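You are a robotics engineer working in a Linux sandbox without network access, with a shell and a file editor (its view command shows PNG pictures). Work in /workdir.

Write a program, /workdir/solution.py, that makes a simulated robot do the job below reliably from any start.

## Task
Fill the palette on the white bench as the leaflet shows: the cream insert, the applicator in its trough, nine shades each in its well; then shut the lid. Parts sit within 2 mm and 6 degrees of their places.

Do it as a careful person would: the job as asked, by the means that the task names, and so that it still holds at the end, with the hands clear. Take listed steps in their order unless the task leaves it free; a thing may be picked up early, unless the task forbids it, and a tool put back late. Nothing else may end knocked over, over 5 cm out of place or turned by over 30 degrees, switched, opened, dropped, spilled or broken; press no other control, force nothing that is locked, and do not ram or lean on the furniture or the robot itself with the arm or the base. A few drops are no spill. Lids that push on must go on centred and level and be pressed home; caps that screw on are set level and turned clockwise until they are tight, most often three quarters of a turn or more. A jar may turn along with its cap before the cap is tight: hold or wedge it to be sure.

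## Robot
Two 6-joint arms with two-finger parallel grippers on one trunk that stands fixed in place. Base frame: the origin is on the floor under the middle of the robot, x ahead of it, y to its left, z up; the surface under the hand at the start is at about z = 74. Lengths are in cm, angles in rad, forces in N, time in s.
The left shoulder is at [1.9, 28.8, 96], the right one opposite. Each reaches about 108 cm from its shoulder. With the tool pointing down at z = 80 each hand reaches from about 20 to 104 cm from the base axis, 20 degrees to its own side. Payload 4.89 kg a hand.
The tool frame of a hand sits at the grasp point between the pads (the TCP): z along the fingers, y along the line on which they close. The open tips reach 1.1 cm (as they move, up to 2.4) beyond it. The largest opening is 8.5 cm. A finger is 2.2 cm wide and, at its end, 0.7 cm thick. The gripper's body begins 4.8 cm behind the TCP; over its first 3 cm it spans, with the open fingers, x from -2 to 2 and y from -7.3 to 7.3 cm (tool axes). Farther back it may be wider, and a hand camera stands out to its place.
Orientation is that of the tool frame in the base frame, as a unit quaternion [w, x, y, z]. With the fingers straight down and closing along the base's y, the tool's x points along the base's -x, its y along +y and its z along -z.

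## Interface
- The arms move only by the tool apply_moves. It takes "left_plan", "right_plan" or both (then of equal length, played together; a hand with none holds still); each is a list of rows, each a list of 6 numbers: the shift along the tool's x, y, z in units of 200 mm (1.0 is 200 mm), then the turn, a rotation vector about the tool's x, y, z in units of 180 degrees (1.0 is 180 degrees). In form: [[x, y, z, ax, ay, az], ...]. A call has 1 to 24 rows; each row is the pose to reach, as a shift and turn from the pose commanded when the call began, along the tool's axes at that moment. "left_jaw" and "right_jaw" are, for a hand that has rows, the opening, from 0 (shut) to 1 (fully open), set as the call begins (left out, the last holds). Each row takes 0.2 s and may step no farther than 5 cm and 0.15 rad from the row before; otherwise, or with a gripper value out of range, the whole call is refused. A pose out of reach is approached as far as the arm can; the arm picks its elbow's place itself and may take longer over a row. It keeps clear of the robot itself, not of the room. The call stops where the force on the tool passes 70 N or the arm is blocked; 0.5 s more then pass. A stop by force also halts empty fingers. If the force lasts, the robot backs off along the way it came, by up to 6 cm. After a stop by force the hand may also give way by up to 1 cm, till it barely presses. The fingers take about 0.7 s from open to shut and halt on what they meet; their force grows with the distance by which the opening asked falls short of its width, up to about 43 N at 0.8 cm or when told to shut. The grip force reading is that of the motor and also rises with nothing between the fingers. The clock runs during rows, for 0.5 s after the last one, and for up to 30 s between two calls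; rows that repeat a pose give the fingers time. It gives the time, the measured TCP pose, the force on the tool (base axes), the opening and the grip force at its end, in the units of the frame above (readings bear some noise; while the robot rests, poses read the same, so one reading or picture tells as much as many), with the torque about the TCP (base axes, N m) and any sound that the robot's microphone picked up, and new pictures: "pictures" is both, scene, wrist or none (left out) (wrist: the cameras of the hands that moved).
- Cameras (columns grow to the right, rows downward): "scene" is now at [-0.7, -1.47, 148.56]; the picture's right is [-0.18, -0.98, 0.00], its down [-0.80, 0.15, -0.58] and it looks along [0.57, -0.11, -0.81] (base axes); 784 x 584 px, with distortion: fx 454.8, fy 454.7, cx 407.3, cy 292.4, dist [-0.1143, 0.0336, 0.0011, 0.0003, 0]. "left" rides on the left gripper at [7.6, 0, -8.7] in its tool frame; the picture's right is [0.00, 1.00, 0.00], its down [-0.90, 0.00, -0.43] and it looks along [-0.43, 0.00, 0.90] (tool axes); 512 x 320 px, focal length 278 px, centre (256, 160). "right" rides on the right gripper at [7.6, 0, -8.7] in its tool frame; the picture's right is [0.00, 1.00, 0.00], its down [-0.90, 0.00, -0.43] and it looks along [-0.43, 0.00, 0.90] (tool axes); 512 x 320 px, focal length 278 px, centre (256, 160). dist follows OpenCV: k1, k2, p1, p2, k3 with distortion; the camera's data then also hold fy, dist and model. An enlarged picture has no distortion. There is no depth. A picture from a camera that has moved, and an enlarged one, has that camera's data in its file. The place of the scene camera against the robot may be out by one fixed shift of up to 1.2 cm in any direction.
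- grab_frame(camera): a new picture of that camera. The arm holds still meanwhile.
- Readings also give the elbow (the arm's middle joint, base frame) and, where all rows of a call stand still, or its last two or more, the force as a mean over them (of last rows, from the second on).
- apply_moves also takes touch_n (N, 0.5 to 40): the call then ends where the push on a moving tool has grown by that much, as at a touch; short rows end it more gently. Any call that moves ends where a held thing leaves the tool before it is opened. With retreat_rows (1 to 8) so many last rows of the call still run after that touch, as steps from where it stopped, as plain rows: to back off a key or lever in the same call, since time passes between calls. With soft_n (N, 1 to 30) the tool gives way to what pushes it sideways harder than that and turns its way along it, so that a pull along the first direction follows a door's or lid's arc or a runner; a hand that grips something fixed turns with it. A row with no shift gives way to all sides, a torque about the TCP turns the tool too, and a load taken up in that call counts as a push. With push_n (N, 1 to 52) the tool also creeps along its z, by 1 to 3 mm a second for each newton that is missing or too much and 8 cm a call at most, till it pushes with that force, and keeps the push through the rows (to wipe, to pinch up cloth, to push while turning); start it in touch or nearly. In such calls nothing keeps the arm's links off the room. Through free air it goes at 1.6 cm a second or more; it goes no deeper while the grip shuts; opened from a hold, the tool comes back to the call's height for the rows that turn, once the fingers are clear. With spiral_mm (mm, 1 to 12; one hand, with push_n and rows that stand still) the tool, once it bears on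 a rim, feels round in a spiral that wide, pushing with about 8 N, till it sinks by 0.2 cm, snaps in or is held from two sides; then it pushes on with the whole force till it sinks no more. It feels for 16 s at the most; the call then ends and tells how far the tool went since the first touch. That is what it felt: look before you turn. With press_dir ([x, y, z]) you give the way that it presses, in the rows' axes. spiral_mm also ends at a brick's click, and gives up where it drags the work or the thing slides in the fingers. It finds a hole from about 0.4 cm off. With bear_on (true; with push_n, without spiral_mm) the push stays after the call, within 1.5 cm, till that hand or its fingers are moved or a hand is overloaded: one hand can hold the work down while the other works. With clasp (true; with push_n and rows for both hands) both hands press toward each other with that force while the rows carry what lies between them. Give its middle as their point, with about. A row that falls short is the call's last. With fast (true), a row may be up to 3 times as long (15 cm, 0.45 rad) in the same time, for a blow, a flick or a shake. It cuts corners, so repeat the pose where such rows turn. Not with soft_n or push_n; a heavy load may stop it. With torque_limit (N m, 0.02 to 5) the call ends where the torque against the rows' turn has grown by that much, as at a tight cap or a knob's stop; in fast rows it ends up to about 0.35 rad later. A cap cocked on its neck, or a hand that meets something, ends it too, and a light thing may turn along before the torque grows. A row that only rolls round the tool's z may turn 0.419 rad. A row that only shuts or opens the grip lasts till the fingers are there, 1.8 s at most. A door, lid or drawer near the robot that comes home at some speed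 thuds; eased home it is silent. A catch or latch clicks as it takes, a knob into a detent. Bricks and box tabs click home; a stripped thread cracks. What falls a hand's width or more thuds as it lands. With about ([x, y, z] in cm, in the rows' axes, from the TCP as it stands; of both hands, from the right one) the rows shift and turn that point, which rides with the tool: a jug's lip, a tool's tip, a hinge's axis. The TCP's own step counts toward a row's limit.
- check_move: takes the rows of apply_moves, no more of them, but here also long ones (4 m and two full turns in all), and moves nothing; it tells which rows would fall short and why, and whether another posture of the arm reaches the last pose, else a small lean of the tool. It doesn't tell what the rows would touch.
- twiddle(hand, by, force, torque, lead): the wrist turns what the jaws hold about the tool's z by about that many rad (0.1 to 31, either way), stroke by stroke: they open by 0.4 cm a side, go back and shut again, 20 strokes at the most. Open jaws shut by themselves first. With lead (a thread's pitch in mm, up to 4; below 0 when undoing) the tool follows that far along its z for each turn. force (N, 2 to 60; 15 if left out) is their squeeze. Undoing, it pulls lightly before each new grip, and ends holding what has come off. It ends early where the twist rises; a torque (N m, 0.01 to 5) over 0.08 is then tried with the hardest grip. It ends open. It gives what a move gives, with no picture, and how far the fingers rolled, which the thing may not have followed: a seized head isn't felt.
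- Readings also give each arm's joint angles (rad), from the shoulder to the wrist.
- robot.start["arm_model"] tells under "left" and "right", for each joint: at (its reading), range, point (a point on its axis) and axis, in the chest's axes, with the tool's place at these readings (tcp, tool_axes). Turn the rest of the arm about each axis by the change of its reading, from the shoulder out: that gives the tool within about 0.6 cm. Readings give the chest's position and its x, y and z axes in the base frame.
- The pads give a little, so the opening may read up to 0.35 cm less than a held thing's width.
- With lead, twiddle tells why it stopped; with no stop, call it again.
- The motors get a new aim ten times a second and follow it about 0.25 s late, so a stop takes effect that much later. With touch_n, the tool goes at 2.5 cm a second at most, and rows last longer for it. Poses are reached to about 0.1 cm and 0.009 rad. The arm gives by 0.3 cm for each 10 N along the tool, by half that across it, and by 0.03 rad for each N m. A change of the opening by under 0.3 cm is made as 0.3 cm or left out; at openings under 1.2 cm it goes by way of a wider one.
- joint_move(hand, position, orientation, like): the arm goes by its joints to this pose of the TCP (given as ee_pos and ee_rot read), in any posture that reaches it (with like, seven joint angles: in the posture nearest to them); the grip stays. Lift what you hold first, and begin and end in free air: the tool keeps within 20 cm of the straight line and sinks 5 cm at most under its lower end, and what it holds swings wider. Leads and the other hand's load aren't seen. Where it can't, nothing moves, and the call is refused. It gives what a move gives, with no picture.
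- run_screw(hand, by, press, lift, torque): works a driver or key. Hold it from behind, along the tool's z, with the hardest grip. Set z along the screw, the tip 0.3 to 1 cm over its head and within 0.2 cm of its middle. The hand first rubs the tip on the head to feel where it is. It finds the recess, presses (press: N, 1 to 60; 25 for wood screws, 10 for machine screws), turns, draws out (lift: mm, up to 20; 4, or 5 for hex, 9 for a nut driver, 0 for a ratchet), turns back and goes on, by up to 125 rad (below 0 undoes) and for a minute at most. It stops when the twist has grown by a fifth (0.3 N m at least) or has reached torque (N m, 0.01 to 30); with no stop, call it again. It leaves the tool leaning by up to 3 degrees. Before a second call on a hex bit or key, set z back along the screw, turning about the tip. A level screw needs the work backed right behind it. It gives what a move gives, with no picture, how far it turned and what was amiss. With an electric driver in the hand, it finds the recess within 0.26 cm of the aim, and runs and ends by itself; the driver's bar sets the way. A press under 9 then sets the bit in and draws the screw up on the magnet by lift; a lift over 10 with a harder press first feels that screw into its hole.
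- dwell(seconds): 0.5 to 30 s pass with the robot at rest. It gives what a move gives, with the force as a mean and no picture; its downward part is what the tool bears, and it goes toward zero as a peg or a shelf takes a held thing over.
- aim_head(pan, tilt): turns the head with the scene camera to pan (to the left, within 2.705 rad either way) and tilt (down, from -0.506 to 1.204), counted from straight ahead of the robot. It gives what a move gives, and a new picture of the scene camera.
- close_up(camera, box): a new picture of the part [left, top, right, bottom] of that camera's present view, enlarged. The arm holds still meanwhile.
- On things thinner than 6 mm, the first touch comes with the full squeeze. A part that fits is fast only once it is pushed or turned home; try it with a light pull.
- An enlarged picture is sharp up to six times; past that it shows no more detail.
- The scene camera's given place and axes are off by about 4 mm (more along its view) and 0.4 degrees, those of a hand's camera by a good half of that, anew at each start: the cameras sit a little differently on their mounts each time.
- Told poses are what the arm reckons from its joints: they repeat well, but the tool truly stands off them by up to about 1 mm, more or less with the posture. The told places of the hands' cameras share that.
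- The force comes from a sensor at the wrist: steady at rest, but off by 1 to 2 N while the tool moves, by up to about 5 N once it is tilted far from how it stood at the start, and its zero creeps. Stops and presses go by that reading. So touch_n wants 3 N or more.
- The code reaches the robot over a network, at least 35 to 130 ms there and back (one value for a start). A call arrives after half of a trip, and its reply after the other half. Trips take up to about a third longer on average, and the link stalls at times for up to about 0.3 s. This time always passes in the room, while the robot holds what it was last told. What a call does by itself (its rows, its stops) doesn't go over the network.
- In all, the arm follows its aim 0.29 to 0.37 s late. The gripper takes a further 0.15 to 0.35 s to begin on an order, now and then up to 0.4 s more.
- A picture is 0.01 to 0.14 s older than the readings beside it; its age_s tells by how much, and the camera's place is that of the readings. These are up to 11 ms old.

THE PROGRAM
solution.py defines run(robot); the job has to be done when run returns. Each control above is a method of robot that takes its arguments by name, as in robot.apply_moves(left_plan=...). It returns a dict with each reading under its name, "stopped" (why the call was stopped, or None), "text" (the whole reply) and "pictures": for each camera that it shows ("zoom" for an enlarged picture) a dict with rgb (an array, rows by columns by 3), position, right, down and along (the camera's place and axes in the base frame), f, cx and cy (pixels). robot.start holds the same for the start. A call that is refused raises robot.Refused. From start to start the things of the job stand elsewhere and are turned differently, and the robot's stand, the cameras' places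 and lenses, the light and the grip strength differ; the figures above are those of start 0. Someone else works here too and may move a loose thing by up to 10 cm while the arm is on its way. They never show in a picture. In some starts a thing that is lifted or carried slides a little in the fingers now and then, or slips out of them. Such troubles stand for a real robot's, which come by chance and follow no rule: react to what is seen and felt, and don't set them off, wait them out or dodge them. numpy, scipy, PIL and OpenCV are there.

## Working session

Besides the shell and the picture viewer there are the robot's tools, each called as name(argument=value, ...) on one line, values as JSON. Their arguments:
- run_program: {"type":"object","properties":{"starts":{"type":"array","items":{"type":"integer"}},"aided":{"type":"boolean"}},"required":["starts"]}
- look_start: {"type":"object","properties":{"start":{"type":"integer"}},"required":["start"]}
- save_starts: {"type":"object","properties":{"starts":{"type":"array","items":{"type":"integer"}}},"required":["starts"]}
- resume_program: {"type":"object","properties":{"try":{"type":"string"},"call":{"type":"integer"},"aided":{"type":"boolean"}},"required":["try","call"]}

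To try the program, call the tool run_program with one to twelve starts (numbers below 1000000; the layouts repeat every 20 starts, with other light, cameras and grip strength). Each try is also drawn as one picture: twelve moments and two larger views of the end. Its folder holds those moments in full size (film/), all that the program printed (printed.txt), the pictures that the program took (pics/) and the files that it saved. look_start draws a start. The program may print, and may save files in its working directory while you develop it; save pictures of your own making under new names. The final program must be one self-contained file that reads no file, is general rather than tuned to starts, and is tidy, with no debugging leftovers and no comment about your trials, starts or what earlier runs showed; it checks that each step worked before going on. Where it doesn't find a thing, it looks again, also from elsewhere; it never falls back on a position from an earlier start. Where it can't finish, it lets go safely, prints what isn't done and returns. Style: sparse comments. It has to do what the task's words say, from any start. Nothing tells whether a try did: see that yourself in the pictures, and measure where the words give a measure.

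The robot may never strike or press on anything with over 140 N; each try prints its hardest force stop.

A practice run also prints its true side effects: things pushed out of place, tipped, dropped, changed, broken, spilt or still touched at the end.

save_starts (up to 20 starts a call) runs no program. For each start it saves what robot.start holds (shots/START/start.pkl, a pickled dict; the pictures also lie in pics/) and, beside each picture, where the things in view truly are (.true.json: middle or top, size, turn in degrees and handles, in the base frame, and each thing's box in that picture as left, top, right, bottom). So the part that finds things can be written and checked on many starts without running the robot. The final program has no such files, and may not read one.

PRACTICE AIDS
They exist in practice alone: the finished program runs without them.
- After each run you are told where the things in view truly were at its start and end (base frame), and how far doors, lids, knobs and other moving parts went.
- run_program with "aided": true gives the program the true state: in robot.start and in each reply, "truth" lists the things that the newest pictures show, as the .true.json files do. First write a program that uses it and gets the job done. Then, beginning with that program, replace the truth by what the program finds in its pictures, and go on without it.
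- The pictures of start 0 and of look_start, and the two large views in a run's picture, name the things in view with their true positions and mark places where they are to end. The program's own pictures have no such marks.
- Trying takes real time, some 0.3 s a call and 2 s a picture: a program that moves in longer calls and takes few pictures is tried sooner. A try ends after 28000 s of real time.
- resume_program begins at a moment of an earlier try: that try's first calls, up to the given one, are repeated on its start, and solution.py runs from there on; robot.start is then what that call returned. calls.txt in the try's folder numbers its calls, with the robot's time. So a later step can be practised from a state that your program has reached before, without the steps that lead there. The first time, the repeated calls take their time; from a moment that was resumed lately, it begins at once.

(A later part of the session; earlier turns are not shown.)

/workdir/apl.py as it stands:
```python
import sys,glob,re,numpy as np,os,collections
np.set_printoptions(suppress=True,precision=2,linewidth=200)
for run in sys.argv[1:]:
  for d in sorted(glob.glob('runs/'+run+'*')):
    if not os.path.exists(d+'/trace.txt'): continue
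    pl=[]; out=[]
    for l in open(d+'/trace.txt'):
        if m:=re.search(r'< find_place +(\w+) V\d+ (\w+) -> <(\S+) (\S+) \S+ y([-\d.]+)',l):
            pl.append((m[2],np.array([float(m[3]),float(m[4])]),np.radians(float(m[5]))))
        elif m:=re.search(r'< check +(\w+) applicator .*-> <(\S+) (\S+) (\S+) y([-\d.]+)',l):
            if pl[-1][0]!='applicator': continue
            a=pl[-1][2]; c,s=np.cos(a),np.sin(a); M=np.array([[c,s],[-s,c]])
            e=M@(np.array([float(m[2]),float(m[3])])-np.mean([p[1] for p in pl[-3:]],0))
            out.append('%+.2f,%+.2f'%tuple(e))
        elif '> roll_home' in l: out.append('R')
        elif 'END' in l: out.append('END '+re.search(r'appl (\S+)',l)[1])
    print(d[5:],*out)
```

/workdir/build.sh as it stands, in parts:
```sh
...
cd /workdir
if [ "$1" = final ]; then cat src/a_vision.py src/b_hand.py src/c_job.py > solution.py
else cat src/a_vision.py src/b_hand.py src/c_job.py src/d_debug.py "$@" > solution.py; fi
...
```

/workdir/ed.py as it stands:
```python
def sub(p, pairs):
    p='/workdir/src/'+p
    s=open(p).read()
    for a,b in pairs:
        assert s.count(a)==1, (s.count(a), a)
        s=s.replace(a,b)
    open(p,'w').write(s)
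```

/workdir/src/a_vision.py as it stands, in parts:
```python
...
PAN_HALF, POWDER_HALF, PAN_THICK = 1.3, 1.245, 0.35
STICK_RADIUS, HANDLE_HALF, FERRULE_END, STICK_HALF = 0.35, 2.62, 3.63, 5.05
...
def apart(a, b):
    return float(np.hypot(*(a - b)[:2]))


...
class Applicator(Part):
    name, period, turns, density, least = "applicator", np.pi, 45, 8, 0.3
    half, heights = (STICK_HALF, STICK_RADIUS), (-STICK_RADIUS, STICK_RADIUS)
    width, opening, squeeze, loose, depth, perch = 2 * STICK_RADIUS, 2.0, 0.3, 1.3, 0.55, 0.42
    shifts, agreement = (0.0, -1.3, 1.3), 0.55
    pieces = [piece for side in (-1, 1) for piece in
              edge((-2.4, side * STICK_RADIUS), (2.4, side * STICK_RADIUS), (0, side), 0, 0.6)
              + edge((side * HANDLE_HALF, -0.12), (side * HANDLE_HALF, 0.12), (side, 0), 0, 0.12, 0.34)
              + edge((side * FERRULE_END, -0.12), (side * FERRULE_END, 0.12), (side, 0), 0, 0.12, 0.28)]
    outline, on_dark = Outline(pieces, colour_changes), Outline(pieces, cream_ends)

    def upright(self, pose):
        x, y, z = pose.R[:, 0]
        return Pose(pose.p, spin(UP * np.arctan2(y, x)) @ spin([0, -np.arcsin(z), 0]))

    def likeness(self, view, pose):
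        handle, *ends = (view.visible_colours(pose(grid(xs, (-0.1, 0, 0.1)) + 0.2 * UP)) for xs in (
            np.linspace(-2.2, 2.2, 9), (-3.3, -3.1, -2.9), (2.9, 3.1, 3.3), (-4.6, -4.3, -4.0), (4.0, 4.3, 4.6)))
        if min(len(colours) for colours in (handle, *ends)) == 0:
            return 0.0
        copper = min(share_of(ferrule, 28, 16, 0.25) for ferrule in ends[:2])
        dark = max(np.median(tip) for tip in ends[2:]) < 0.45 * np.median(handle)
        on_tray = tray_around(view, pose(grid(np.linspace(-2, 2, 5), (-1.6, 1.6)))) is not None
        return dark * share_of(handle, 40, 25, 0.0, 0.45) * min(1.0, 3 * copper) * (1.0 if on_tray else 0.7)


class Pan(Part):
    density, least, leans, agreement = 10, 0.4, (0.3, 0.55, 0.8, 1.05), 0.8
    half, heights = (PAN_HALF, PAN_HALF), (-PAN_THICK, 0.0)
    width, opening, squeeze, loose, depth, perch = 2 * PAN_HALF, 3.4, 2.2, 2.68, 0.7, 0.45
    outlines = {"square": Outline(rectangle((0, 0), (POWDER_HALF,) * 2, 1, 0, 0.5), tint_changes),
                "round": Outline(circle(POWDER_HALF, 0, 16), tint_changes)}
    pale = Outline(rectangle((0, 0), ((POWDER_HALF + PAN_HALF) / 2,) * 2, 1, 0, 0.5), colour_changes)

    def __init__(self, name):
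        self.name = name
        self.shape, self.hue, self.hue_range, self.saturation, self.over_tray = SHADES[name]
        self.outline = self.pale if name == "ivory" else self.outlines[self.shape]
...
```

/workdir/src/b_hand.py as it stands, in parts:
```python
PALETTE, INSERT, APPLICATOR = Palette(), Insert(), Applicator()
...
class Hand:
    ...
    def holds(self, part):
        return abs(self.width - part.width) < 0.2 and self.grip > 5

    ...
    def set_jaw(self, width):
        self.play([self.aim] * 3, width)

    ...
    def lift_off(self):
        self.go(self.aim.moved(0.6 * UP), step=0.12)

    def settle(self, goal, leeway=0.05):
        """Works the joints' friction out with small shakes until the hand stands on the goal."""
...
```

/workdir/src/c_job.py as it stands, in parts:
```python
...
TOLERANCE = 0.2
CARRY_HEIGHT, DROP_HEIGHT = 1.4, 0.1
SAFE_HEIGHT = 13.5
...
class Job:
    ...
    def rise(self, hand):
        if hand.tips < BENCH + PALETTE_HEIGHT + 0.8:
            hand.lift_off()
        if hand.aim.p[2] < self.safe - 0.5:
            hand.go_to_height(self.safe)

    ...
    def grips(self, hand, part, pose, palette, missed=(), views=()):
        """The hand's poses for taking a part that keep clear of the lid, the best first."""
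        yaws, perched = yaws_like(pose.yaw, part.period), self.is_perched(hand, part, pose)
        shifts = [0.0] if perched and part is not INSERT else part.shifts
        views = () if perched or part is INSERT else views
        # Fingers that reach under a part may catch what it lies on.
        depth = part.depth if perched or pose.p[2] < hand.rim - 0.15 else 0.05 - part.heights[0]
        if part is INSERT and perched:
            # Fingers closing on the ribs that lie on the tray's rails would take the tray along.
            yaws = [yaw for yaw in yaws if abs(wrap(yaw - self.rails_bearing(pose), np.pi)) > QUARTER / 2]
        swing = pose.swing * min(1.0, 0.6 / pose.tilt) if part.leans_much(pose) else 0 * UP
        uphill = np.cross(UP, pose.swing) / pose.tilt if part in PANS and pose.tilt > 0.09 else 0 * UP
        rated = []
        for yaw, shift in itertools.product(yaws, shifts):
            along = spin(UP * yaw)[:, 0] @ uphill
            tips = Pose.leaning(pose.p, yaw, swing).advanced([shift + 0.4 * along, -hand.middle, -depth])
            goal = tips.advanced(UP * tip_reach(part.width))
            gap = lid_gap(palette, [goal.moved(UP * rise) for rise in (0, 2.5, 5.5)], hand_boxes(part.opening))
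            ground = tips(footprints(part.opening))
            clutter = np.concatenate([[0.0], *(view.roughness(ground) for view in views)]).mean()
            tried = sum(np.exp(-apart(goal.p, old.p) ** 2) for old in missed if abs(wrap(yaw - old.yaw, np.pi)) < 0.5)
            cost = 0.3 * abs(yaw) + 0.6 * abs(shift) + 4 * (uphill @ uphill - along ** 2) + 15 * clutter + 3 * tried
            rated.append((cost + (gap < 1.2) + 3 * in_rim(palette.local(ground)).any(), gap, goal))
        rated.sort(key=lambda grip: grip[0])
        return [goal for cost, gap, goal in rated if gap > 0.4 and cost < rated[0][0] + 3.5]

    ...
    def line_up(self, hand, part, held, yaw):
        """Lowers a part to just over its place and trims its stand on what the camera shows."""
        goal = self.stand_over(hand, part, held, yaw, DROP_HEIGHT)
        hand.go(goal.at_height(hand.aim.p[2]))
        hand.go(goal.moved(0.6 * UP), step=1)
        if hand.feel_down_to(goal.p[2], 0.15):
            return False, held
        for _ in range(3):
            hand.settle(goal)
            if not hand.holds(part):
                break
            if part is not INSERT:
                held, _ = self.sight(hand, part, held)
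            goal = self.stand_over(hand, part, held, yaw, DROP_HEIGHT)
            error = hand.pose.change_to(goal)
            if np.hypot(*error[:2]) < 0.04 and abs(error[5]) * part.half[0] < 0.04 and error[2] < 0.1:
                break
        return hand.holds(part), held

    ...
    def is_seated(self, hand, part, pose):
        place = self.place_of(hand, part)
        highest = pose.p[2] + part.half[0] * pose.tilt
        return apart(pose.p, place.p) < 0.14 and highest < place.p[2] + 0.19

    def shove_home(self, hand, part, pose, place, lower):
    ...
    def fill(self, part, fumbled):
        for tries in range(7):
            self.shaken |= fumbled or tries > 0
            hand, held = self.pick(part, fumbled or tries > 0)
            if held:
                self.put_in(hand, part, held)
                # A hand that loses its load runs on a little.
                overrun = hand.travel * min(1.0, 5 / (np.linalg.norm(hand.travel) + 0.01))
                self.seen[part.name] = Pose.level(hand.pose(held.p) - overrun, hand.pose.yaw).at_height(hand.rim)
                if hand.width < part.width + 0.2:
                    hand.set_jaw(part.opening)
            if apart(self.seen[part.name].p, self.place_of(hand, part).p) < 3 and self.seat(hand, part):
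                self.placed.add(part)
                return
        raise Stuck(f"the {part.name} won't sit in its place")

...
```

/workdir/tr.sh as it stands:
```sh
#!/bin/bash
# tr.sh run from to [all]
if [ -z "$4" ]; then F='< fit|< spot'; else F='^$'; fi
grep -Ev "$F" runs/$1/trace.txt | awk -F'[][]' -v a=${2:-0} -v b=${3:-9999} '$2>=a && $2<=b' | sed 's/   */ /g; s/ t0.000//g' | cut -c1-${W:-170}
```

```bash
cd /workdir && cp -r src src_v4 && cat > t.py <<'EOF'
from ed import sub
sub('a_vision.py', [
("2 * PAN_HALF, 3.4, 2.2, 2.68, 0.7, 0.45", "2 * PAN_HALF, 3.4, 2.2, 2.68, 0.4, 0.45"),
("2 * STICK_RADIUS, 2.0, 0.3, 1.3, 0.55, 0.42", "2 * STICK_RADIUS, 2.0, 0.3, 1.3, 0.4, 0.42"),
])
sub('c_job.py', [
("CARRY_HEIGHT, DROP_HEIGHT = 1.4, 0.1", "CARRY_HEIGHT, DROP_HEIGHT = 1.4, 0.05"),
("""        # Fingers that reach under a part may catch what it lies on.
        depth = part.depth if perched or pose.p[2] < hand.rim - 0.15 else 0.05 - part.heights[0]
""","""        # Fingers that reach under a part may catch what it lies on.
        depth = part.depth if perched or pose.p[2] < hand.rim - 0.15 else 0.05 - part.heights[0]
"""),
("""            hand.settle(goal)
            if not hand.holds(part):""","""            hand.settle(goal, 0.035)
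            if not hand.holds(part):"""),
("abs(error[5]) * part.half[0] < 0.04 and error[2] < 0.1:", "abs(error[5]) * part.half[0] < 0.04 and abs(error[2]) < 0.05:"),
("""                if hand.width < part.width + 0.2:
                    hand.set_jaw(part.opening)
""","""                hand.lift_off()
                hand.set_jaw(part.opening)
"""),
("""        return apart(pose.p, place.p) < 0.14 and highest < place.p[2] + 0.19
""","""        return apart(pose.p, place.p) < (0.14 if part is APPLICATOR else 0.25) and highest < place.p[2] + 0.19
"""),
])
EOF
python3 t.py && ./build.sh
```

```text
1547 solution.py
```

run_program(starts=[110,111,112,113,114,115,116,117,118,119], aided=true)

```text
start 110: the program ran to its end; ended at 989 s after 585 calls; force stops 0; side effects: none; picture: runs/035_start110/film.png
truly, at the start (base frame, cm): papaya palette middle [59.5, 4.8, 74.6], turned 111.0 degrees; nine well insert middle [62.9, -27.6, 75.4], turned -89.0 degrees; square ivory matte pan middle [46.6, 41.1, 75.5], turned -95.0 degrees; round peach metallic pan middle [53.5, -27.8, 75.5], turned -89.0 degrees; square lemon shimmer pan middle [47.4, -21.1, 75.5], turned -89.0 degrees; square pink metallic pan middle [51.3, 27.0, 75.5], turned -95.0 degrees; round coral red matte pan middle [46.0, 34.3, 75.5], turned -95.0 degrees; square marigold satin pan middle [47.6, -34.7, 75.5], turned -89.0 degrees; square lilac matte pan middle [52.6, 40.5, 75.5], turned -95.0 degrees; round berry glitter pan middle [53.4, -21.0, 75.5], turned -89.0 degrees; round cocoa satin pan middle [45.3, 27.5, 75.5], turned -95.0 degrees; sponge applicator middle [61.6, 32.8, 75.6], turned 175.0 degrees; right eyeshadow tray middle [57.1, -27.7, 74.6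], turned -89.0 degrees; round cobalt metallic pan middle [47.5, -27.9, 75.5], turned -89.0 degrees; square lagoon matte pan middle [53.6, -34.6, 75.5], turned -89.0 degrees; papaya palette lid middle [47.4, 0.2, 79.7], turned to 140.0 degrees (shut 0.0, open 140.0)
truly, at the end (base frame, cm): papaya palette middle [63.6, 0.9, 74.6], turned 99.0 degrees; nine well insert middle [62.5, 0.7, 74.9], turned 9.0 degrees; square ivory matte pan middle [59.8, -3.2, 74.9], turned -81.0 degrees; round peach metallic pan middle [59.1, 0.1, 74.9], turned -81.0 degrees; square lemon shimmer pan middle [58.6, 3.5, 74.9], turned -81.0 degrees; square pink metallic pan middle [63.1, -2.7, 74.9], turned -80.0 degrees; round coral red matte pan middle [62.5, 0.6, 74.9], turned -83.0 degrees; square marigold satin pan middle [62.0, 4.1, 74.9], turned -81.0 degrees; square lilac matte pan middle [66.5, -2.2, 74.9], turned -81.0 degrees; round berry glitter pan middle [65.9, 1.2, 74.9], turned -81.0 degrees; round cocoa satin pan middle [65.4, 4.6, 74.9], turned -84.0 degrees; sponge applicator middle [69.2, 1.7, 74.7], turned 9.0 degrees; square lagoon matte pan middle [53.6, -34.6, 75.5], turned -89.0 degrees; square fern shimmer pan middle [51.9, 33.7, 75.5], turned -95.0 degrees; left eyeshadow tray middle [55.5, 33.4, 74.8], turned -95.0 degrees; round cobalt metallic pan middle [47.5, -27.9, 75.5], turned -89.0 degrees
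truly, parts that move: papaya palette lid turns from 0 (shut) to 140 (open) degrees: 140 at the start, -0 to 140 on the way, -0 at the end

start 111: the program ran to its end; ended at 928 s after 515 calls; force stops 0; side effects: none; picture: runs/035_start111/film.png
truly, at the start (base frame, cm): papaya palette middle [67.8, -15.4, 74.6], turned 143.0 degrees; nine well insert middle [67.4, -42.2, 75.4], turned -91.0 degrees; square ivory matte pan middle [53.5, 26.1, 75.5], turned -98.0 degrees; round peach metallic pan middle [58.0, -42.0, 75.5], turned -91.0 degrees; square lemon shimmer pan middle [52.2, -35.0, 75.5], turned -91.0 degrees; square pink metallic pan middle [57.6, 11.8, 75.5], turned -98.0 degrees; round coral red matte pan middle [52.6, 19.3, 75.5], turned -98.0 degrees; square marigold satin pan middle [51.9, -48.6, 75.5], turned -91.0 degrees; square lilac matte pan middle [59.5, 25.3, 75.5], turned -98.0 degrees; round berry glitter pan middle [58.2, -35.2, 75.5], turned -91.0 degrees; round cocoa satin pan middle [51.7, 12.6, 75.5], turned -98.0 degrees; sponge applicator middle [68.1, 17.2, 75.6], turned 172.0 degrees; papaya palette lid middle [60.0, -25.7, 79.7], turned to 140.0 degrees (shut 0.0, open 140.0); round cobalt metallic pan middle [52.0, -41.8, 75.5], turned -91.0 degrees; square lagoon matte pan middle [57.9, -48.8, 75.5], turned -91.0 degrees; right eyeshadow tray middle [61.6, -42.1, 74.6], turned -91.0 degrees
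truly, at the end (base frame, cm): papaya palette middle [62.1, -8.5, 74.6], turned 162.0 degrees; nine well insert middle [61.8, -9.5, 74.9], turned 162.0 degrees; square ivory matte pan middle [63.9, -13.8, 74.9], turned 162.0 degrees; round peach metallic pan middle [60.7, -12.7, 74.9], turned -108.0 degrees; square lemon shimmer pan middle [57.5, -11.7, 74.9], turned -108.0 degrees; square pink metallic pan middle [65.0, -10.6, 74.9], turned -108.0 degrees; round coral red matte pan middle [61.8, -9.6, 74.9], turned -115.0 degrees; square marigold satin pan middle [58.5, -8.5, 74.9], turned -109.0 degrees; square lilac matte pan middle [66.1, -7.4, 74.9], turned -109.0 degrees; round berry glitter pan middle [62.8, -6.3, 74.9], turned -143.0 degrees; round cocoa satin pan middle [59.6, -5.3, 74.9], turned -114.0 degrees; sponge applicator middle [63.9, -3.0, 74.7], turned 72.0 degrees; round cobalt metallic pan middle [52.0, -41.8, 75.5], turned -91.0 degrees; square lagoon matte pan middle [57.9, -48.8, 75.5], turned -91.0 degrees; right eyeshadow tray middle [61.6, -42.1, 74.6], turned -91.0 degrees
truly, parts that move: papaya palette lid turns from 0 (shut) to 140 (open) degrees: 140 at the start, -0 to 140 on the way, -0 at the end

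start 112: the program ran to its end; ended at 832 s after 479 calls; force stops 0; side effects: none; picture: runs/035_start112/film.png
truly, at the start (base frame, cm): papaya palette middle [46.1, -6.2, 74.6], turned 85.0 degrees; nine well insert middle [51.8, -38.6, 75.4], turned -90.0 degrees; square ivory matte pan middle [33.8, 24.1, 75.5], turned -74.0 degrees; round peach metallic pan middle [42.4, -38.6, 75.5], turned -90.0 degrees; square lemon shimmer pan middle [36.5, -31.8, 75.5], turned -90.0 degrees; square pink metallic pan middle [43.3, 12.7, 75.5], turned -74.0 degrees; round coral red matte pan middle [35.7, 17.6, 75.5], turned -74.0 degrees; square marigold satin pan middle [36.4, -45.4, 75.5], turned -90.0 degrees; square lilac matte pan middle [39.5, 25.8, 75.5], turned -74.0 degrees; round berry glitter pan middle [42.5, -31.8, 75.5], turned -90.0 degrees; round cocoa satin pan middle [37.5, 11.0, 75.5], turned -74.0 degrees; sponge applicator middle [50.7, 21.9, 75.6], turned -164.0 degrees; leaflet middle [78.3, -1.7, 87.3], turned -87.0 degrees; square lagoon matte pan middle [42.4, -45.4, 75.5], turned -90.0 degrees; right eyeshadow tray middle [46.0, -38.6, 74.6], turned -90.0 degrees; left eyeshadow tray middle [44.9, 20.2, 74.8], turned -74.0 degrees
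truly, at the end (base frame, cm): papaya palette middle [46.4, -6.2, 74.6], turned 85.0 degrees; nine well insert middle [45.4, -6.1, 74.9], turned 175.0 degrees; square ivory matte pan middle [41.7, -9.3, 74.9], turned -95.0 degrees; round peach metallic pan middle [41.9, -5.8, 74.9], turned -94.0 degrees; square lemon shimmer pan middle [42.2, -2.4, 74.9], turned -94.0 degrees; square pink metallic pan middle [45.1, -9.5, 74.9], turned -95.0 degrees; round coral red matte pan middle [45.3, -6.1, 74.9], turned -77.0 degrees; square marigold satin pan middle [45.7, -2.7, 74.9], turned -95.0 degrees; square lilac matte pan middle [48.5, -9.8, 74.9], turned -94.0 degrees; round berry glitter pan middle [48.7, -6.4, 74.9], turned -95.0 degrees; round cocoa satin pan middle [49.0, -3.0, 74.9], turned -78.0 degrees; sponge applicator middle [52.0, -6.7, 74.7], turned -4.0 degrees; square lagoon matte pan middle [42.4, -45.4, 75.5], turned -90.0 degrees; right eyeshadow tray middle [46.0, -38.6, 74.6], turned -90.0 degrees; round cobalt metallic pan middle [36.4, -38.6, 75.5], turned -90.0 degrees
truly, parts that move: papaya palette lid turns from 0 (shut) to 140 (open) degrees: 140 at the start, -0 to 140 on the way, -0 at the end

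start 113: the program ran to its end; ended at 1040 s after 563 calls; force stops 0; side effects: none; picture: runs/035_start113/film.png
truly, at the start (base frame, cm): papaya palette middle [44.2, 3.3, 74.6], turned 17.0 degrees; nine well insert middle [56.4, -23.6, 75.4], turned -77.0 degrees; square ivory matte pan middle [39.4, 37.9, 75.5], turned -78.0 degrees; round peach metallic pan middle [47.3, -25.7, 75.5], turned -77.0 degrees; square lemon shimmer pan middle [39.9, -20.4, 75.5], turned -77.0 degrees; square pink metallic pan middle [48.1, 25.9, 75.5], turned -78.0 degrees; round coral red matte pan middle [40.8, 31.3, 75.5], turned -78.0 degrees; square marigold satin pan middle [42.9, -33.7, 75.5], turned -77.0 degrees; square lilac matte pan middle [45.3, 39.2, 75.5], turned -78.0 degrees; round berry glitter pan middle [45.7, -19.1, 75.5], turned -77.0 degrees; round cocoa satin pan middle [42.2, 24.6, 75.5], turned -78.0 degrees; sponge applicator middle [56.1, 34.5, 75.6], turned -168.0 degrees; square lagoon matte pan middle [48.8, -32.3, 75.5], turned -77.0 degrees; right eyeshadow tray middle [50.8, -24.9, 74.6], turned -77.0 degrees; round cobalt metallic pan middle [41.4, -27.0, 75.5], turned -77.0 degrees; left eyeshadow tray middle [50.2, 33.3, 74.8], turned -78.0 degrees
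truly, at the end (base frame, cm): papaya palette middle [44.4, 3.2, 74.6], turned 19.0 degrees; nine well insert middle [44.1, 4.2, 74.9], turned 19.0 degrees; square ivory matte pan middle [39.7, 6.3, 74.9], turned 19.0 degrees; round peach metallic pan middle [43.0, 7.4, 74.9], turned -55.0 degrees; square lemon shimmer pan middle [46.2, 8.5, 74.9], turned -71.0 degrees; square pink metallic pan middle [40.8, 3.0, 74.9], turned -160.0 degrees; round coral red matte pan middle [44.0, 4.2, 74.9], turned -58.0 degrees; square marigold satin pan middle [47.2, 5.3, 74.9], turned -71.0 degrees; square lilac matte pan middle [41.9, -0.1, 74.9], turned -70.0 degrees; round berry glitter pan middle [45.1, 1.0, 74.9], turned -54.0 degrees; round cocoa satin pan middle [48.4, 2.1, 74.9], turned 19.0 degrees; sponge applicator middle [46.1, -2.3, 74.7], turned -71.0 degrees; square lagoon matte pan middle [48.8, -32.3, 75.5], turned -77.0 degrees; square fern shimmer pan middle [46.7, 32.4, 75.5], turned -78.0 degrees; left eyeshadow tray middle [50.2, 33.1, 74.8], turned -78.0 degrees; round cobalt metallic pan middle [41.4, -27.0, 75.5], turned -77.0 degrees
truly, parts that move: papaya palette lid turns from 0 (shut) to 140 (open) degrees: 140 at the start, -0 to 140 on the way, -0 at the end

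start 114: the program ran to its end; ended at 978 s after 521 calls; force stops 0; side effects: none; picture: runs/035_start114/film.png
truly, at the start (base frame, cm): papaya palette middle [38.5, -11.6, 74.6], turned -160.0 degrees; nine well insert middle [51.6, -39.6, 75.4], turned -93.0 degrees; square ivory matte pan middle [39.0, 24.7, 75.5], turned -91.0 degrees; round peach metallic pan middle [42.2, -39.2, 75.5], turned -93.0 degrees; square lemon shimmer pan middle [36.5, -32.1, 75.5], turned -93.0 degrees; square pink metallic pan middle [44.8, 11.0, 75.5], turned -91.0 degrees; round coral red matte pan middle [38.9, 17.9, 75.5], turned -91.0 degrees; square marigold satin pan middle [35.9, -45.7, 75.5], turned -93.0 degrees; square lilac matte pan middle [45.0, 24.6, 75.5], turned -91.0 degrees; round berry glitter pan middle [42.5, -32.4, 75.5], turned -93.0 degrees; round cocoa satin pan middle [38.8, 11.1, 75.5], turned -91.0 degrees; sponge applicator middle [54.6, 17.6, 75.6], turned 179.0 degrees; leaflet middle [76.7, -17.0, 87.3], turned -83.0 degrees; papaya palette lid middle [42.9, -23.8, 79.7], turned to 140.0 degrees (shut 0.0, open 140.0); square lagoon matte pan middle [41.9, -46.0, 75.5], turned -93.0 degrees; square fern shimmer pan middle [44.9, 17.8, 75.5], turned -91.0 degrees
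truly, at the end (base frame, cm): papaya palette middle [37.3, -10.0, 74.6], turned -159.0 degrees; nine well insert middle [37.6, -11.0, 74.9], turned -159.0 degrees; square ivory matte pan middle [42.0, -13.0, 74.9], turned 21.0 degrees; round peach metallic pan middle [38.8, -14.2, 74.9], turned -69.0 degrees; square lemon shimmer pan middle [35.6, -15.4, 74.9], turned -159.0 degrees; square pink metallic pan middle [40.7, -9.8, 74.9], turned -69.0 degrees; round coral red matte pan middle [37.6, -11.0, 74.9], turned -70.0 degrees; square marigold satin pan middle [34.5, -12.1, 74.9], turned -69.0 degrees; square lilac matte pan middle [39.7, -6.6, 74.9], turned -70.0 degrees; round berry glitter pan middle [36.4, -7.8, 74.9], turned -160.0 degrees; round cocoa satin pan middle [33.2, -9.0, 74.9], turned -70.0 degrees; sponge applicator middle [35.2, -4.7, 74.7], turned 111.0 degrees; square lagoon matte pan middle [41.9, -46.0, 75.5], turned -93.0 degrees; right eyeshadow tray middle [45.8, -39.3, 74.6], turned -93.0 degrees; round cobalt metallic pan middle [36.2, -38.9, 75.5], turned -93.0 degrees
truly, parts that move: papaya palette lid turns from 0 (shut) to 140 (open) degrees: 140 at the start, -0 to 140 on the way, -0 at the end

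start 115: the program ran to its end; ended at 939 s after 537 calls; force stops 0; side effects: none; picture: runs/035_start115/film.png
truly, at the start (base frame, cm): papaya palette middle [56.7, -2.4, 74.6], turned -62.0 degrees; nine well insert middle [68.0, -32.5, 75.4], turned -92.0 degrees; square ivory matte pan middle [52.7, 35.0, 75.5], turned -91.0 degrees; round peach metallic pan middle [58.7, -32.2, 75.5], turned -92.0 degrees; square lemon shimmer pan middle [52.8, -25.3, 75.5], turned -92.0 degrees; square pink metallic pan middle [58.3, 21.3, 75.5], turned -91.0 degrees; round coral red matte pan middle [52.5, 28.3, 75.5], turned -91.0 degrees; square marigold satin pan middle [52.5, -38.9, 75.5], turned -92.0 degrees; square lilac matte pan middle [58.7, 34.9, 75.5], turned -91.0 degrees; round berry glitter pan middle [58.8, -25.4, 75.5], turned -92.0 degrees; round cocoa satin pan middle [52.3, 21.5, 75.5], turned -91.0 degrees; sponge applicator middle [68.2, 27.9, 75.6], turned 179.0 degrees; papaya palette lid middle [68.1, 3.5, 79.7], turned to 140.0 degrees (shut 0.0, open 140.0); square lagoon matte pan middle [58.5, -39.0, 75.5], turned -92.0 degrees; round cobalt metallic pan middle [52.7, -32.1, 75.5], turned -92.0 degrees; right eyeshadow tray middle [62.3, -32.3, 74.6], turned -92.0 degrees
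truly, at the end (base frame, cm): papaya palette middle [56.7, -2.4, 74.6], turned -63.0 degrees; nine well insert middle [57.6, -1.9, 74.9], turned -62.0 degrees; square ivory matte pan middle [59.0, 2.6, 74.9], turned -62.0 degrees; round peach metallic pan middle [60.5, -0.3, 74.9], turned -63.0 degrees; square lemon shimmer pan middle [62.1, -3.3, 74.9], turned -63.0 degrees; square pink metallic pan middle [55.9, 1.1, 74.9], turned -63.0 degrees; round coral red matte pan middle [57.5, -2.0, 74.9], turned -63.0 degrees; square marigold satin pan middle [59.1, -4.9, 74.9], turned -62.0 degrees; square lilac matte pan middle [52.9, -0.5, 74.9], turned -63.0 degrees; round berry glitter pan middle [54.6, -3.6, 74.9], turned -63.0 degrees; round cocoa satin pan middle [56.1, -6.5, 74.9], turned -63.0 degrees; sponge applicator middle [51.5, -5.1, 74.7], turned 27.0 degrees; square lagoon matte pan middle [58.5, -39.0, 75.5], turned -92.0 degrees; round cobalt metallic pan middle [52.7, -32.1, 75.5], turned -92.0 degrees; right eyeshadow tray middle [62.3, -32.3, 74.6], turned -92.0 degrees; square fern shimmer pan middle [58.5, 28.1, 75.5], turned -91.0 degrees
truly, parts that move: papaya palette lid turns from 0 (shut) to 140 (open) degrees: 140 at the start, -0 to 140 on the way, -0 at the end

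start 116: the program ran to its end; ended at 1070 s after 581 calls; force stops 0; side effects: none; picture: runs/035_start116/film.png
truly, at the start (base frame, cm): papaya palette middle [52.6, 2.5, 74.6], turned -166.0 degrees; nine well insert middle [60.0, -27.8, 75.4], turned -83.0 degrees; square ivory matte pan middle [48.9, 40.9, 75.5], turned -100.0 degrees; round peach metallic pan middle [50.7, -28.9, 75.5], turned -83.0 degrees; square lemon shimmer pan middle [43.9, -22.9, 75.5], turned -83.0 degrees; square pink metallic pan middle [52.6, 26.5, 75.5], turned -100.0 degrees; round coral red matte pan middle [47.8, 34.2, 75.5], turned -100.0 degrees; square marigold satin pan middle [45.5, -36.4, 75.5], turned -83.0 degrees; square lilac matte pan middle [54.9, 39.9, 75.5], turned -100.0 degrees; round berry glitter pan middle [49.9, -22.2, 75.5], turned -83.0 degrees; round cocoa satin pan middle [46.7, 27.5, 75.5], turned -100.0 degrees; sponge applicator middle [63.3, 31.6, 75.6], turned 170.0 degrees; left eyeshadow tray middle [57.3, 32.6, 74.8], turned -100.0 degrees; square fern shimmer pan middle [53.7, 33.2, 75.5], turned -100.0 degrees; square lagoon matte pan middle [51.5, -35.7, 75.5], turned -83.0 degrees; right eyeshadow tray middle [54.2, -28.5, 74.6], turned -83.0 degrees
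truly, at the end (base frame, cm): papaya palette middle [53.0, 2.4, 74.6], turned -165.0 degrees; nine well insert middle [53.3, 1.4, 74.9], turned 14.0 degrees; square ivory matte pan middle [57.4, -1.2, 74.9], turned -166.0 degrees; round peach metallic pan middle [54.2, -1.9, 74.9], turned -72.0 degrees; square lemon shimmer pan middle [50.8, -2.7, 74.9], turned -76.0 degrees; square pink metallic pan middle [56.5, 2.1, 74.9], turned -76.0 degrees; round coral red matte pan middle [53.3, 1.4, 74.9], turned -94.0 degrees; square marigold satin pan middle [49.9, 0.6, 74.9], turned -76.0 degrees; square lilac matte pan middle [55.8, 5.6, 74.9], turned -76.0 degrees; round berry glitter pan middle [52.4, 4.7, 74.9], turned -131.0 degrees; round cocoa satin pan middle [49.2, 3.8, 74.9], turned -86.0 degrees; sponge applicator middle [51.5, 7.9, 74.7], turned 103.0 degrees; square lagoon matte pan middle [51.5, -35.7, 75.5], turned -83.0 degrees; square fern shimmer pan middle [53.7, 33.2, 75.5], turned -100.0 degrees; left eyeshadow tray middle [57.3, 32.6, 74.8], turned -100.0 degrees; round cobalt metallic pan middle [44.7, -29.6, 75.5], turned -83.0 degrees
truly, parts that move: papaya palette lid turns from 0 (shut) to 140 (open) degrees: 140 at the start, -0 to 140 on the way, -0 at the end

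start 117: the program ran to its end; ended at 907 s after 499 calls; force stops 0; side effects: none; picture: runs/035_start117/film.png
truly, at the start (base frame, cm): papaya palette middle [63.6, 1.0, 74.6], turned -173.0 degrees; nine well insert middle [73.3, -28.7, 75.4], turned -88.0 degrees; square ivory matte pan middle [56.3, 36.7, 75.5], turned -102.0 degrees; round peach metallic pan middle [63.9, -29.0, 75.5], turned -88.0 degrees; square lemon shimmer pan middle [57.7, -22.3, 75.5], turned -88.0 degrees; square pink metallic pan middle [59.5, 22.2, 75.5], turned -102.0 degrees; round coral red matte pan middle [55.0, 30.0, 75.5], turned -102.0 degrees; square marigold satin pan middle [58.1, -35.9, 75.5], turned -88.0 degrees; square lilac matte pan middle [62.2, 35.5, 75.5], turned -102.0 degrees; round berry glitter pan middle [63.7, -22.2, 75.5], turned -88.0 degrees; round cocoa satin pan middle [53.6, 23.4, 75.5], turned -102.0 degrees; sponge applicator middle [70.3, 26.9, 75.6], turned 168.0 degrees; round cobalt metallic pan middle [57.9, -29.1, 75.5], turned -88.0 degrees; square lagoon matte pan middle [64.1, -35.7, 75.5], turned -88.0 degrees; square fern shimmer pan middle [60.9, 28.8, 75.5], turned -102.0 degrees; right eyeshadow tray middle [67.5, -28.8, 74.6], turned -88.0 degrees
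truly, at the end (base frame, cm): papaya palette middle [63.6, 1.0, 74.6], turned -173.0 degrees; nine well insert middle [63.8, -0.1, 74.9], turned 7.0 degrees; square ivory matte pan middle [67.6, -3.1, 74.9], turned -83.0 degrees; round peach metallic pan middle [64.1, -3.5, 74.9], turned -83.0 degrees; square lemon shimmer pan middle [60.8, -3.8, 74.9], turned -173.0 degrees; square pink metallic pan middle [67.1, 0.3, 74.9], turned -83.0 degrees; round coral red matte pan middle [63.7, -0.1, 74.9], turned -96.0 degrees; square marigold satin pan middle [60.4, -0.4, 74.9], turned -83.0 degrees; square lilac matte pan middle [66.7, 3.7, 74.9], turned -84.0 degrees; round berry glitter pan middle [63.3, 3.3, 74.9], turned -156.0 degrees; round cocoa satin pan middle [60.0, 2.9, 74.9], turned -101.0 degrees; sponge applicator middle [63.0, 6.7, 74.7], turned 96.0 degrees; square lagoon matte pan middle [64.1, -35.7, 75.5], turned -88.0 degrees; round cobalt metallic pan middle [57.9, -29.1, 75.5], turned -88.0 degrees; square fern shimmer pan middle [60.9, 28.8, 75.5], turned -102.0 degrees; left eyeshadow tray middle [64.4, 28.1, 74.8], turned -101.0 degrees
truly, parts that move: papaya palette lid turns from 0 (shut) to 140 (open) degrees: 140 at the start, -0 to 140 on the way, -0 at the end

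start 118: the program ran to its end; ended at 828 s after 481 calls; force stops 0; side effects: none; picture: runs/035_start118/film.png
truly, at the start (base frame, cm): papaya palette middle [63.8, -13.1, 74.6], turned -46.0 degrees; nine well insert middle [65.7, -42.2, 75.4], turned -83.0 degrees; square ivory matte pan middle [50.3, 20.6, 75.5], turned -77.0 degrees; round peach metallic pan middle [56.4, -43.3, 75.5], turned -83.0 degrees; square lemon shimmer pan middle [49.6, -37.2, 75.5], turned -83.0 degrees; square pink metallic pan middle [59.1, 8.7, 75.5], turned -77.0 degrees; round coral red matte pan middle [51.8, 14.0, 75.5], turned -77.0 degrees; square marigold satin pan middle [51.2, -50.7, 75.5], turned -83.0 degrees; square lilac matte pan middle [56.1, 22.0, 75.5], turned -77.0 degrees; round berry glitter pan middle [55.6, -36.5, 75.5], turned -83.0 degrees; round cocoa satin pan middle [53.3, 7.4, 75.5], turned -77.0 degrees; sponge applicator middle [67.1, 17.5, 75.6], turned -167.0 degrees; square lagoon matte pan middle [57.1, -50.1, 75.5], turned -83.0 degrees; round cobalt metallic pan middle [50.4, -44.0, 75.5], turned -83.0 degrees; right eyeshadow tray middle [59.9, -42.9, 74.6], turned -83.0 degrees; square fern shimmer pan middle [57.6, 15.3, 75.5], turned -77.0 degrees
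truly, at the end (base frame, cm): papaya palette middle [63.8, -13.1, 74.6], turned -46.0 degrees; nine well insert middle [64.6, -12.4, 74.9], turned 44.0 degrees; square ivory matte pan middle [64.6, -7.6, 74.9], turned -46.0 degrees; round peach metallic pan middle [67.1, -10.1, 74.9], turned -46.0 degrees; square lemon shimmer pan middle [69.4, -12.5, 74.9], turned 44.0 degrees; square pink metallic pan middle [62.2, -10.0, 74.9], turned -46.0 degrees; round coral red matte pan middle [64.6, -12.4, 74.9], turned -30.0 degrees; square marigold satin pan middle [66.9, -14.9, 74.9], turned -47.0 degrees; square lilac matte pan middle [59.7, -12.3, 74.9], turned -46.0 degrees; round berry glitter pan middle [62.1, -14.8, 74.9], turned -42.0 degrees; round cocoa satin pan middle [64.5, -17.2, 74.9], turned -31.0 degrees; sponge applicator middle [59.7, -17.1, 74.7], turned -136.0 degrees; round cobalt metallic pan middle [50.4, -44.0, 75.5], turned -83.0 degrees; square lagoon matte pan middle [57.1, -50.1, 75.5], turned -83.0 degrees; right eyeshadow tray middle [59.9, -42.9, 74.6], turned -83.0 degrees
truly, parts that move: papaya palette lid turns from 0 (shut) to 140 (open) degrees: 140 at the start, -0 to 140 on the way, -0 at the end

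start 119: the program ran to its end; ended at 900 s after 492 calls; force stops 0; side effects: none; picture: runs/035_start119/film.png
truly, at the start (base frame, cm): papaya palette middle [48.6, -9.8, 74.6], turned 8.0 degrees; nine well insert middle [55.0, -36.6, 75.4], turned -88.0 degrees; square ivory matte pan middle [39.0, 30.3, 75.5], turned -81.0 degrees; round peach metallic pan middle [45.6, -36.9, 75.5], turned -88.0 degrees; square lemon shimmer pan middle [39.4, -30.3, 75.5], turned -88.0 degrees; square pink metallic pan middle [47.1, 17.8, 75.5], turned -81.0 degrees; round coral red matte pan middle [40.0, 23.6, 75.5], turned -81.0 degrees; square marigold satin pan middle [39.8, -43.9, 75.5], turned -88.0 degrees; square lilac matte pan middle [44.9, 31.2, 75.5], turned -81.0 degrees; round berry glitter pan middle [45.4, -30.1, 75.5], turned -88.0 degrees; round cocoa satin pan middle [41.1, 16.9, 75.5], turned -81.0 degrees; sponge applicator middle [55.5, 26.1, 75.6], turned -171.0 degrees; papaya palette lid middle [46.7, 3.0, 79.7], turned to 140.0 degrees (shut 0.0, open 140.0); right eyeshadow tray middle [49.2, -36.8, 74.6], turned -88.0 degrees; square lagoon matte pan middle [45.8, -43.7, 75.5], turned -88.0 degrees; square fern shimmer pan middle [46.0, 24.5, 75.5], turned -81.0 degrees
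truly, at the end (base frame, cm): papaya palette middle [48.6, -10.0, 74.6], turned 8.0 degrees; nine well insert middle [48.5, -9.0, 74.9], turned 8.0 degrees; square ivory matte pan middle [44.6, -6.1, 74.9], turned -82.0 degrees; round peach metallic pan middle [48.0, -5.7, 74.9], turned 8.0 degrees; square lemon shimmer pan middle [51.4, -5.2, 74.9], turned -82.0 degrees; square pink metallic pan middle [45.1, -9.5, 74.9], turned -82.0 degrees; round coral red matte pan middle [48.5, -9.0, 74.9], turned -73.0 degrees; square marigold satin pan middle [51.8, -8.5, 74.9], turned -81.0 degrees; square lilac matte pan middle [45.6, -12.8, 74.9], turned -82.0 degrees; round berry glitter pan middle [48.9, -12.3, 74.9], turned -82.0 degrees; round cocoa satin pan middle [52.3, -11.8, 74.9], turned -73.0 degrees; sponge applicator middle [49.4, -15.7, 74.7], turned -82.0 degrees; square lagoon matte pan middle [45.8, -43.7, 75.5], turned -88.0 degrees; right eyeshadow tray middle [49.2, -36.8, 74.6], turned -88.0 degrees; round cobalt metallic pan middle [39.6, -37.1, 75.5], turned -88.0 degrees; square fern shimmer pan middle [46.1, 24.6, 75.5], turned -81.0 degrees
truly, parts that move: papaya palette lid turns from 0 (shut) to 140 (open) degrees: 140 at the start, -0 to 140 on the way, -0 at the end
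```

```bash
cd /workdir && python3 sm.py 035 | sed -E 's/(G!){4,}/G!+/g'; python3 apl.py 035; python3 miss.py 035; grep -h 'settle' runs/035*/trace.txt | awk '{print $3}' | sort | uniq -c
```

```text
035_start110 l inse:g+ appl:g+ ivor:g+ peac:g+ lemo:g+ pink:g+ cora:g+ mari:g+ lila:g[LOST@410]g+ OVER:++++-+++++ berr:g+ coco:g+ OVER:+?++++-+++-+++ LID:{heard: click@571}+
      END inse 0.07 appl 0.13 ivor 0.08 peac 0.15 lemo 0.10 pink 0.08 cora 0.15 mari 0.03 lila 0.12 berr 0.07 coco 0.03 pal [63.6, 0.9] 99.0
035_start111 l inse:tg+ appl:g(z+0.09@105)+ ivor:g+ peac:g+ lemo:g+ pink:g+ cora:g+ mari:g+ lila:g+ berr:g+ coco:g+ OVER:+++++-++++++ LID:{heard: click@501}+
      END inse 0.02 appl 0.04 ivor 0.06 peac 0.04 lemo 0.02 pink 0.05 cora 0.10 mari 0.07 lila 0.09 berr 0.04 coco 0.09 pal [62.1, -8.5] 162.0
035_start112 l inse:g+ appl:g+ ivor:g+ peac:g+ lemo:g+ pink:g+ cora:g+ mari:g+ lila:g+ berr:g+ coco:g+ OVER:++++-+-++-++++ LID:{heard: click@465}+
      END inse 0.05 appl 0.13 ivor 0.10 peac 0.07 lemo 0.07 pink 0.04 cora 0.05 mari 0.05 lila 0.06 berr 0.04 coco 0.04 pal [46.4, -6.2] 85.0
035_start113 l inse:g(z-0.13@40)+ appl:g+ ivor:g+ peac:g+ lemo:g+ pink:g[LOST@251]G!G!G!g[LOST@320]+ OVER:++++-++ cora:g+ mari:g+ lila:g+ berr:g+ coco:g+ OVER:++++-+++++++ LID:{heard: click@549}+
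      END inse 0.04 appl 0.18 ivor 0.04 peac 0.05 lemo 0.04 pink 0.10 cora 0.06 mari 0.07 lila 0.06 berr 0.07 coco 0.03 pal [44.4, 3.2] 19.0
035_start114 l{left hand out of reach, approached as @9}{left hand out of reach, approached as @13} inse:g[LOST@43]+ appl:g+ ivor:g+ peac:g+ lemo:DDg+ OVER:++++-+ pink:g+ cora:g+ mari:g[LOST@301]g+ OVER:++++-+-+++ lila:g+ berr:Sl{left hand out of reach, approached as @406}{left hand out of reach, approached as @410}lg+ coco:g+ OVER:++++-+-+++-+++ LID:{heard: click@507}+
      END inse 0.08 appl 0.08 ivor 0.09 peac 0.11 lemo 0.12 pink 0.16 cora 0.08 mari 0.10 lila 0.07 berr 0.06 coco 0.09 pal [37.3, -10.0] -159.0
035_start115 l inse:g[LOST@39]g+ OVER:+ appl:g+ ivor:g+ peac:g+ lemo:g+ pink:g+ cora:g+ mari:g+ lila:g+ berr:g+ coco:g+ OVER:++++-+++++++ LID:{heard: click@523}+
      END inse 0.03 appl 0.11 ivor 0.10 peac 0.15 lemo 0.13 pink 0.16 cora 0.16 mari 0.11 lila 0.15 berr 0.12 coco 0.09 pal [56.7, -2.4] -63.0
035_start116 l inse:g[LOST@38]g+ OVER:+ appl:g+ ivor:g+ peac:g+ lemo:g+ pink:g+ cora:g+ mari:g[LOST@314]gf-P-P+ OVER:+--R+++-++++ OVER:++++-++++ lila:g+ berr:g+ coco:g+ OVER:++++-+++++++ LID:{heard: click@567}+
      END inse 0.04 appl 0.09 ivor 0.14 peac 0.09 lemo 0.06 pink 0.15 cora 0.04 mari 0.10 lila 0.12 berr 0.03 coco 0.08 pal [53.0, 2.4] -165.0
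035_start117 l inse:g+ appl:g(z+0.09@102)+ ivor:g[LOST@137]g+ OVER:+++ peac:g+ lemo:g+ pink:g+ cora:g+ mari:g+ lila:g+ berr:g+ coco:g+ OVER:++++-+-+++-+++ LID:{heard: click@484}+
      END inse 0.09 appl 0.10 ivor 0.13 peac 0.09 lemo 0.04 pink 0.07 cora 0.06 mari 0.07 lila 0.05 berr 0.04 coco 0.06 pal [63.6, 1.0] -173.0
035_start118 l inse:g+ appl:g(z+0.10@86)+ ivor:g+ peac:g+ lemo:g[LOST@185]g+ OVER:++++-+ pink:g+ cora:g+ mari:g+ lila:g+ berr:g+ coco:g+ OVER:++++-+-++++++ LID:{heard: click@467}+
      END inse 0.05 appl 0.04 ivor 0.05 peac 0.13 lemo 0.06 pink 0.08 cora 0.05 mari 0.09 lila 0.05 berr 0.07 coco 0.04 pal [63.8, -13.1] -46.0
035_start119 l inse:g+ appl:g+ ivor:g+ peac:g[LOST@163]g+ OVER:++++ lemo:g+ pink:g+ cora:g+ mari:g+ lila:g+ berr:g+ coco:g+ OVER:++++-+-+++-+++ LID:{heard: click@478}+
      END inse 0.06 appl 0.01 ivor 0.04 peac 0.11 lemo 0.10 pink 0.07 cora 0.06 mari 0.02 lila 0.04 berr 0.04 coco 0.05 pal [48.6, -10.0] 8.0
035_start110 -0.02,+0.04 -0.03,+0.03 END 0.13
035_start111 -0.01,-0.07 END 0.04
035_start112 -0.07,+0.09 END 0.13
035_start113 +0.02,+0.02 END 0.18
035_start114 +0.00,-0.01 END 0.08
035_start115 -0.01,+0.00 END 0.11
035_start116 +0.02,-0.05 +0.06,-0.13 R +0.06,+0.05 END 0.09
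035_start117 -0.02,-0.04 END 0.10
035_start118 +0.01,+0.04 END 0.04
035_start119 +0.00,+0.04 END 0.01
035_start116 right marigold off [ 0.18 -0.03] tilt 0.183 z 75.15 hand [47.89, 0.07, 77.63, 14.3] hand-place [-5.17 -0.12] held [1.028, -0.017, -2.059, 1.15, -0.1]
90
     15 0
     16 1
      9 2
     12 3
     18 4
     21 5
     13 6
     63 7
```

```bash
cd /workdir && for x in 110:410 113:251 113:320 114:301 116:314 117:137 118:185 119:163; do r=${x%:*}; c=${x#*:}; echo "== $x"; W=175 ./tr.sh 035_start$r $((c-6)) $((c+12)) | grep -E 'jaw 2.2|!!|route|TRUE|on_perch|put_in' | cut -c1-175; done
```

```text
== 110:410
[405] < on_perch left lilac V99 <52.54 40.48 75.69 y84.5 t0.005> -> <52.54 40.47 75.68 y84.5>
[408] jaw 2.20 -> 2.55 18.70 lift 0.60 <52.53 40.50 77.65 y-5.8 t0.004>
[409] < route left <66.50 -2.09 79.03 y8.8> arr -> (<66.50 -2.09 79.03 y8.8>)
[410] !! stopped in row 16 (left hand): the held thing left the tool; the commanded pose is now the measured one
[410] < put_in left lilac <0.01 -0.01 -1.96 y-0.0 t0.004> -> None
== 113:251
[245] < on_perch left pink V67 <48.08 25.93 75.68 y12.0 t0.002> -> <48.10 25.89 75.60 y11.9>
[248] jaw 2.20 -> 2.55 18.60 lift 0.60 <48.09 25.87 77.57 y-78.0 t0.006>
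[249] < route left <40.74 3.19 78.94 y16.4> arr -> (<53.26 29.29 78.95 y-78.0> <54.34 15.02 78.95 y-78.0> <40.74 3.19 78.94 y16.4>)
[251] !! stopped in row 6 (left hand): the held thing left the tool; the commanded pose is now the measured one
[251] < put_in left pink <-0.01 0.04 -1.97 y0.0 t0.006> -> None
== 113:320
[317] TRUE held pink [-0.517 -0.005 -2.074] tilt 1 est <-0.57 0.04 -2.04 y0.1 t0.007>
[320] !! stopped in row 1 (left hand): the held thing left the tool; the commanded pose is now the measured one
[325] < put_in left pink <-0.52 0.04 -2.04 y0.0 t0.003> -> None
== 114:301
[296] < on_perch right marigold V86 <35.73 -45.70 75.82 y-2.6 t0.006> -> <35.83 -45.73 75.65 y-2.7>
[299] jaw 2.20 -> 2.55 19.80 lift -0.50 <35.85 -45.72 77.60 y-2.9 t0.007>
[300] < route right <34.43 -12.19 78.99 y20.9> arr -> (<29.21 -18.43 79.02 y-2.8> <29.21 -18.43 79.02 y-2.8> <34.43 -12.19 78.99 y20.9>)
[301] !! stopped in row 9 (right hand): the held thing left the tool; the commanded pose is now the measured one
[301] < put_in right marigold <-0.01 -0.01 -1.95 y0.0 t0.007> -> None
[313] < on_perch right marigold V90 <30.80 -27.49 74.38 y-1.1 t0.020> -> <30.80 -27.49 74.38 y-1.1 t0.020>
== 116:314
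[309] < on_perch right marigold V85 <45.52 -36.38 75.72 y6.7 t0.005> -> <45.59 -36.41 75.61 y6.7>
[312] jaw 2.20 -> 2.55 17.70 lift 0.60 <45.57 -36.28 77.63 y7.0 t0.003>
[313] < route right <49.55 0.76 78.95 y14.1> arr -> (<43.66 -4.91 78.95 y6.9> <43.66 -4.91 78.95 y6.9> <49.55 0.76 78.95 y14.1>)
[314] !! stopped in row 12 (right hand): the held thing left the tool; the commanded pose is now the measured one
[314] < put_in right marigold <0.00 -0.10 -2.02 y0.0 t0.003> -> None
[326] < on_perch right marigold V89 <43.95 -9.73 74.31 y9.0 t0.015> -> <43.95 -9.73 74.31 y9.0 t0.015>
== 117:137
[132] < on_perch left ivory V37 <56.37 36.65 75.57 y78.4 t0.012> -> <56.38 36.64 75.62 y78.4>
[135] jaw 2.20 -> 2.55 20.10 lift 0.70 <56.43 36.63 77.58 y78.4 t0.003>
[136] < route left <67.53 -3.09 78.96 y6.6> arr -> (<67.53 -3.09 78.96 y6.6>)
[137] !! stopped in row 12 (left hand): the held thing left the tool; the commanded pose is now the measured one
[137] < put_in left ivory <-0.01 -0.01 -1.96 y-0.0 t0.003> -> None
[149] < on_perch left ivory V41 <63.73 10.69 74.32 y36.5 t0.017> -> <63.73 10.69 74.32 y36.5 t0.017>
== 118:185
[180] < on_perch right lemon V53 <49.58 -37.34 75.69 y6.3 t0.001> -> <49.62 -37.35 75.62 y6.3>
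[183] jaw 2.20 -> 2.57 16.10 lift 0.10 <49.61 -37.29 77.61 y6.3 t0.008>
[184] < route right <69.37 -12.63 78.96 y43.5> arr -> (<69.37 -12.63 78.96 y43.5>)
[185] !! stopped in row 10 (right hand): the held thing left the tool; the commanded pose is now the measured one
[185] < put_in right lemon <0.01 -0.03 -1.99 y0.0 t0.008> -> None
[197] < on_perch right lemon V57 <62.52 -21.54 75.58 y32.1 t0.008> -> <62.52 -21.54 75.58 y32.1 t0.008>
== 119:163
[158] < on_perch right peach V45 <45.49 -36.82 75.69 y-0.0 t0.007> -> <45.52 -36.80 75.60 y-0.0>
[161] jaw 2.20 -> 2.55 5.90 lift 0.90 <45.58 -36.98 77.63 y-0.3 t0.004>
[162] < route right <48.04 -5.64 78.95 y8.0> arr -> (<48.04 -5.64 78.95 y8.0>)
[163] !! stopped in row 9 (right hand): the held thing left the tool; the commanded pose is now the measured one
[163] < put_in right peach <-0.05 0.16 -2.03 y0.0 t0.005> -> None
[175] < on_perch right peach V49 <46.80 -19.28 74.34 y-0.1 t0.008> -> <46.80 -19.28 74.34 y-0.1 t0.008>
```

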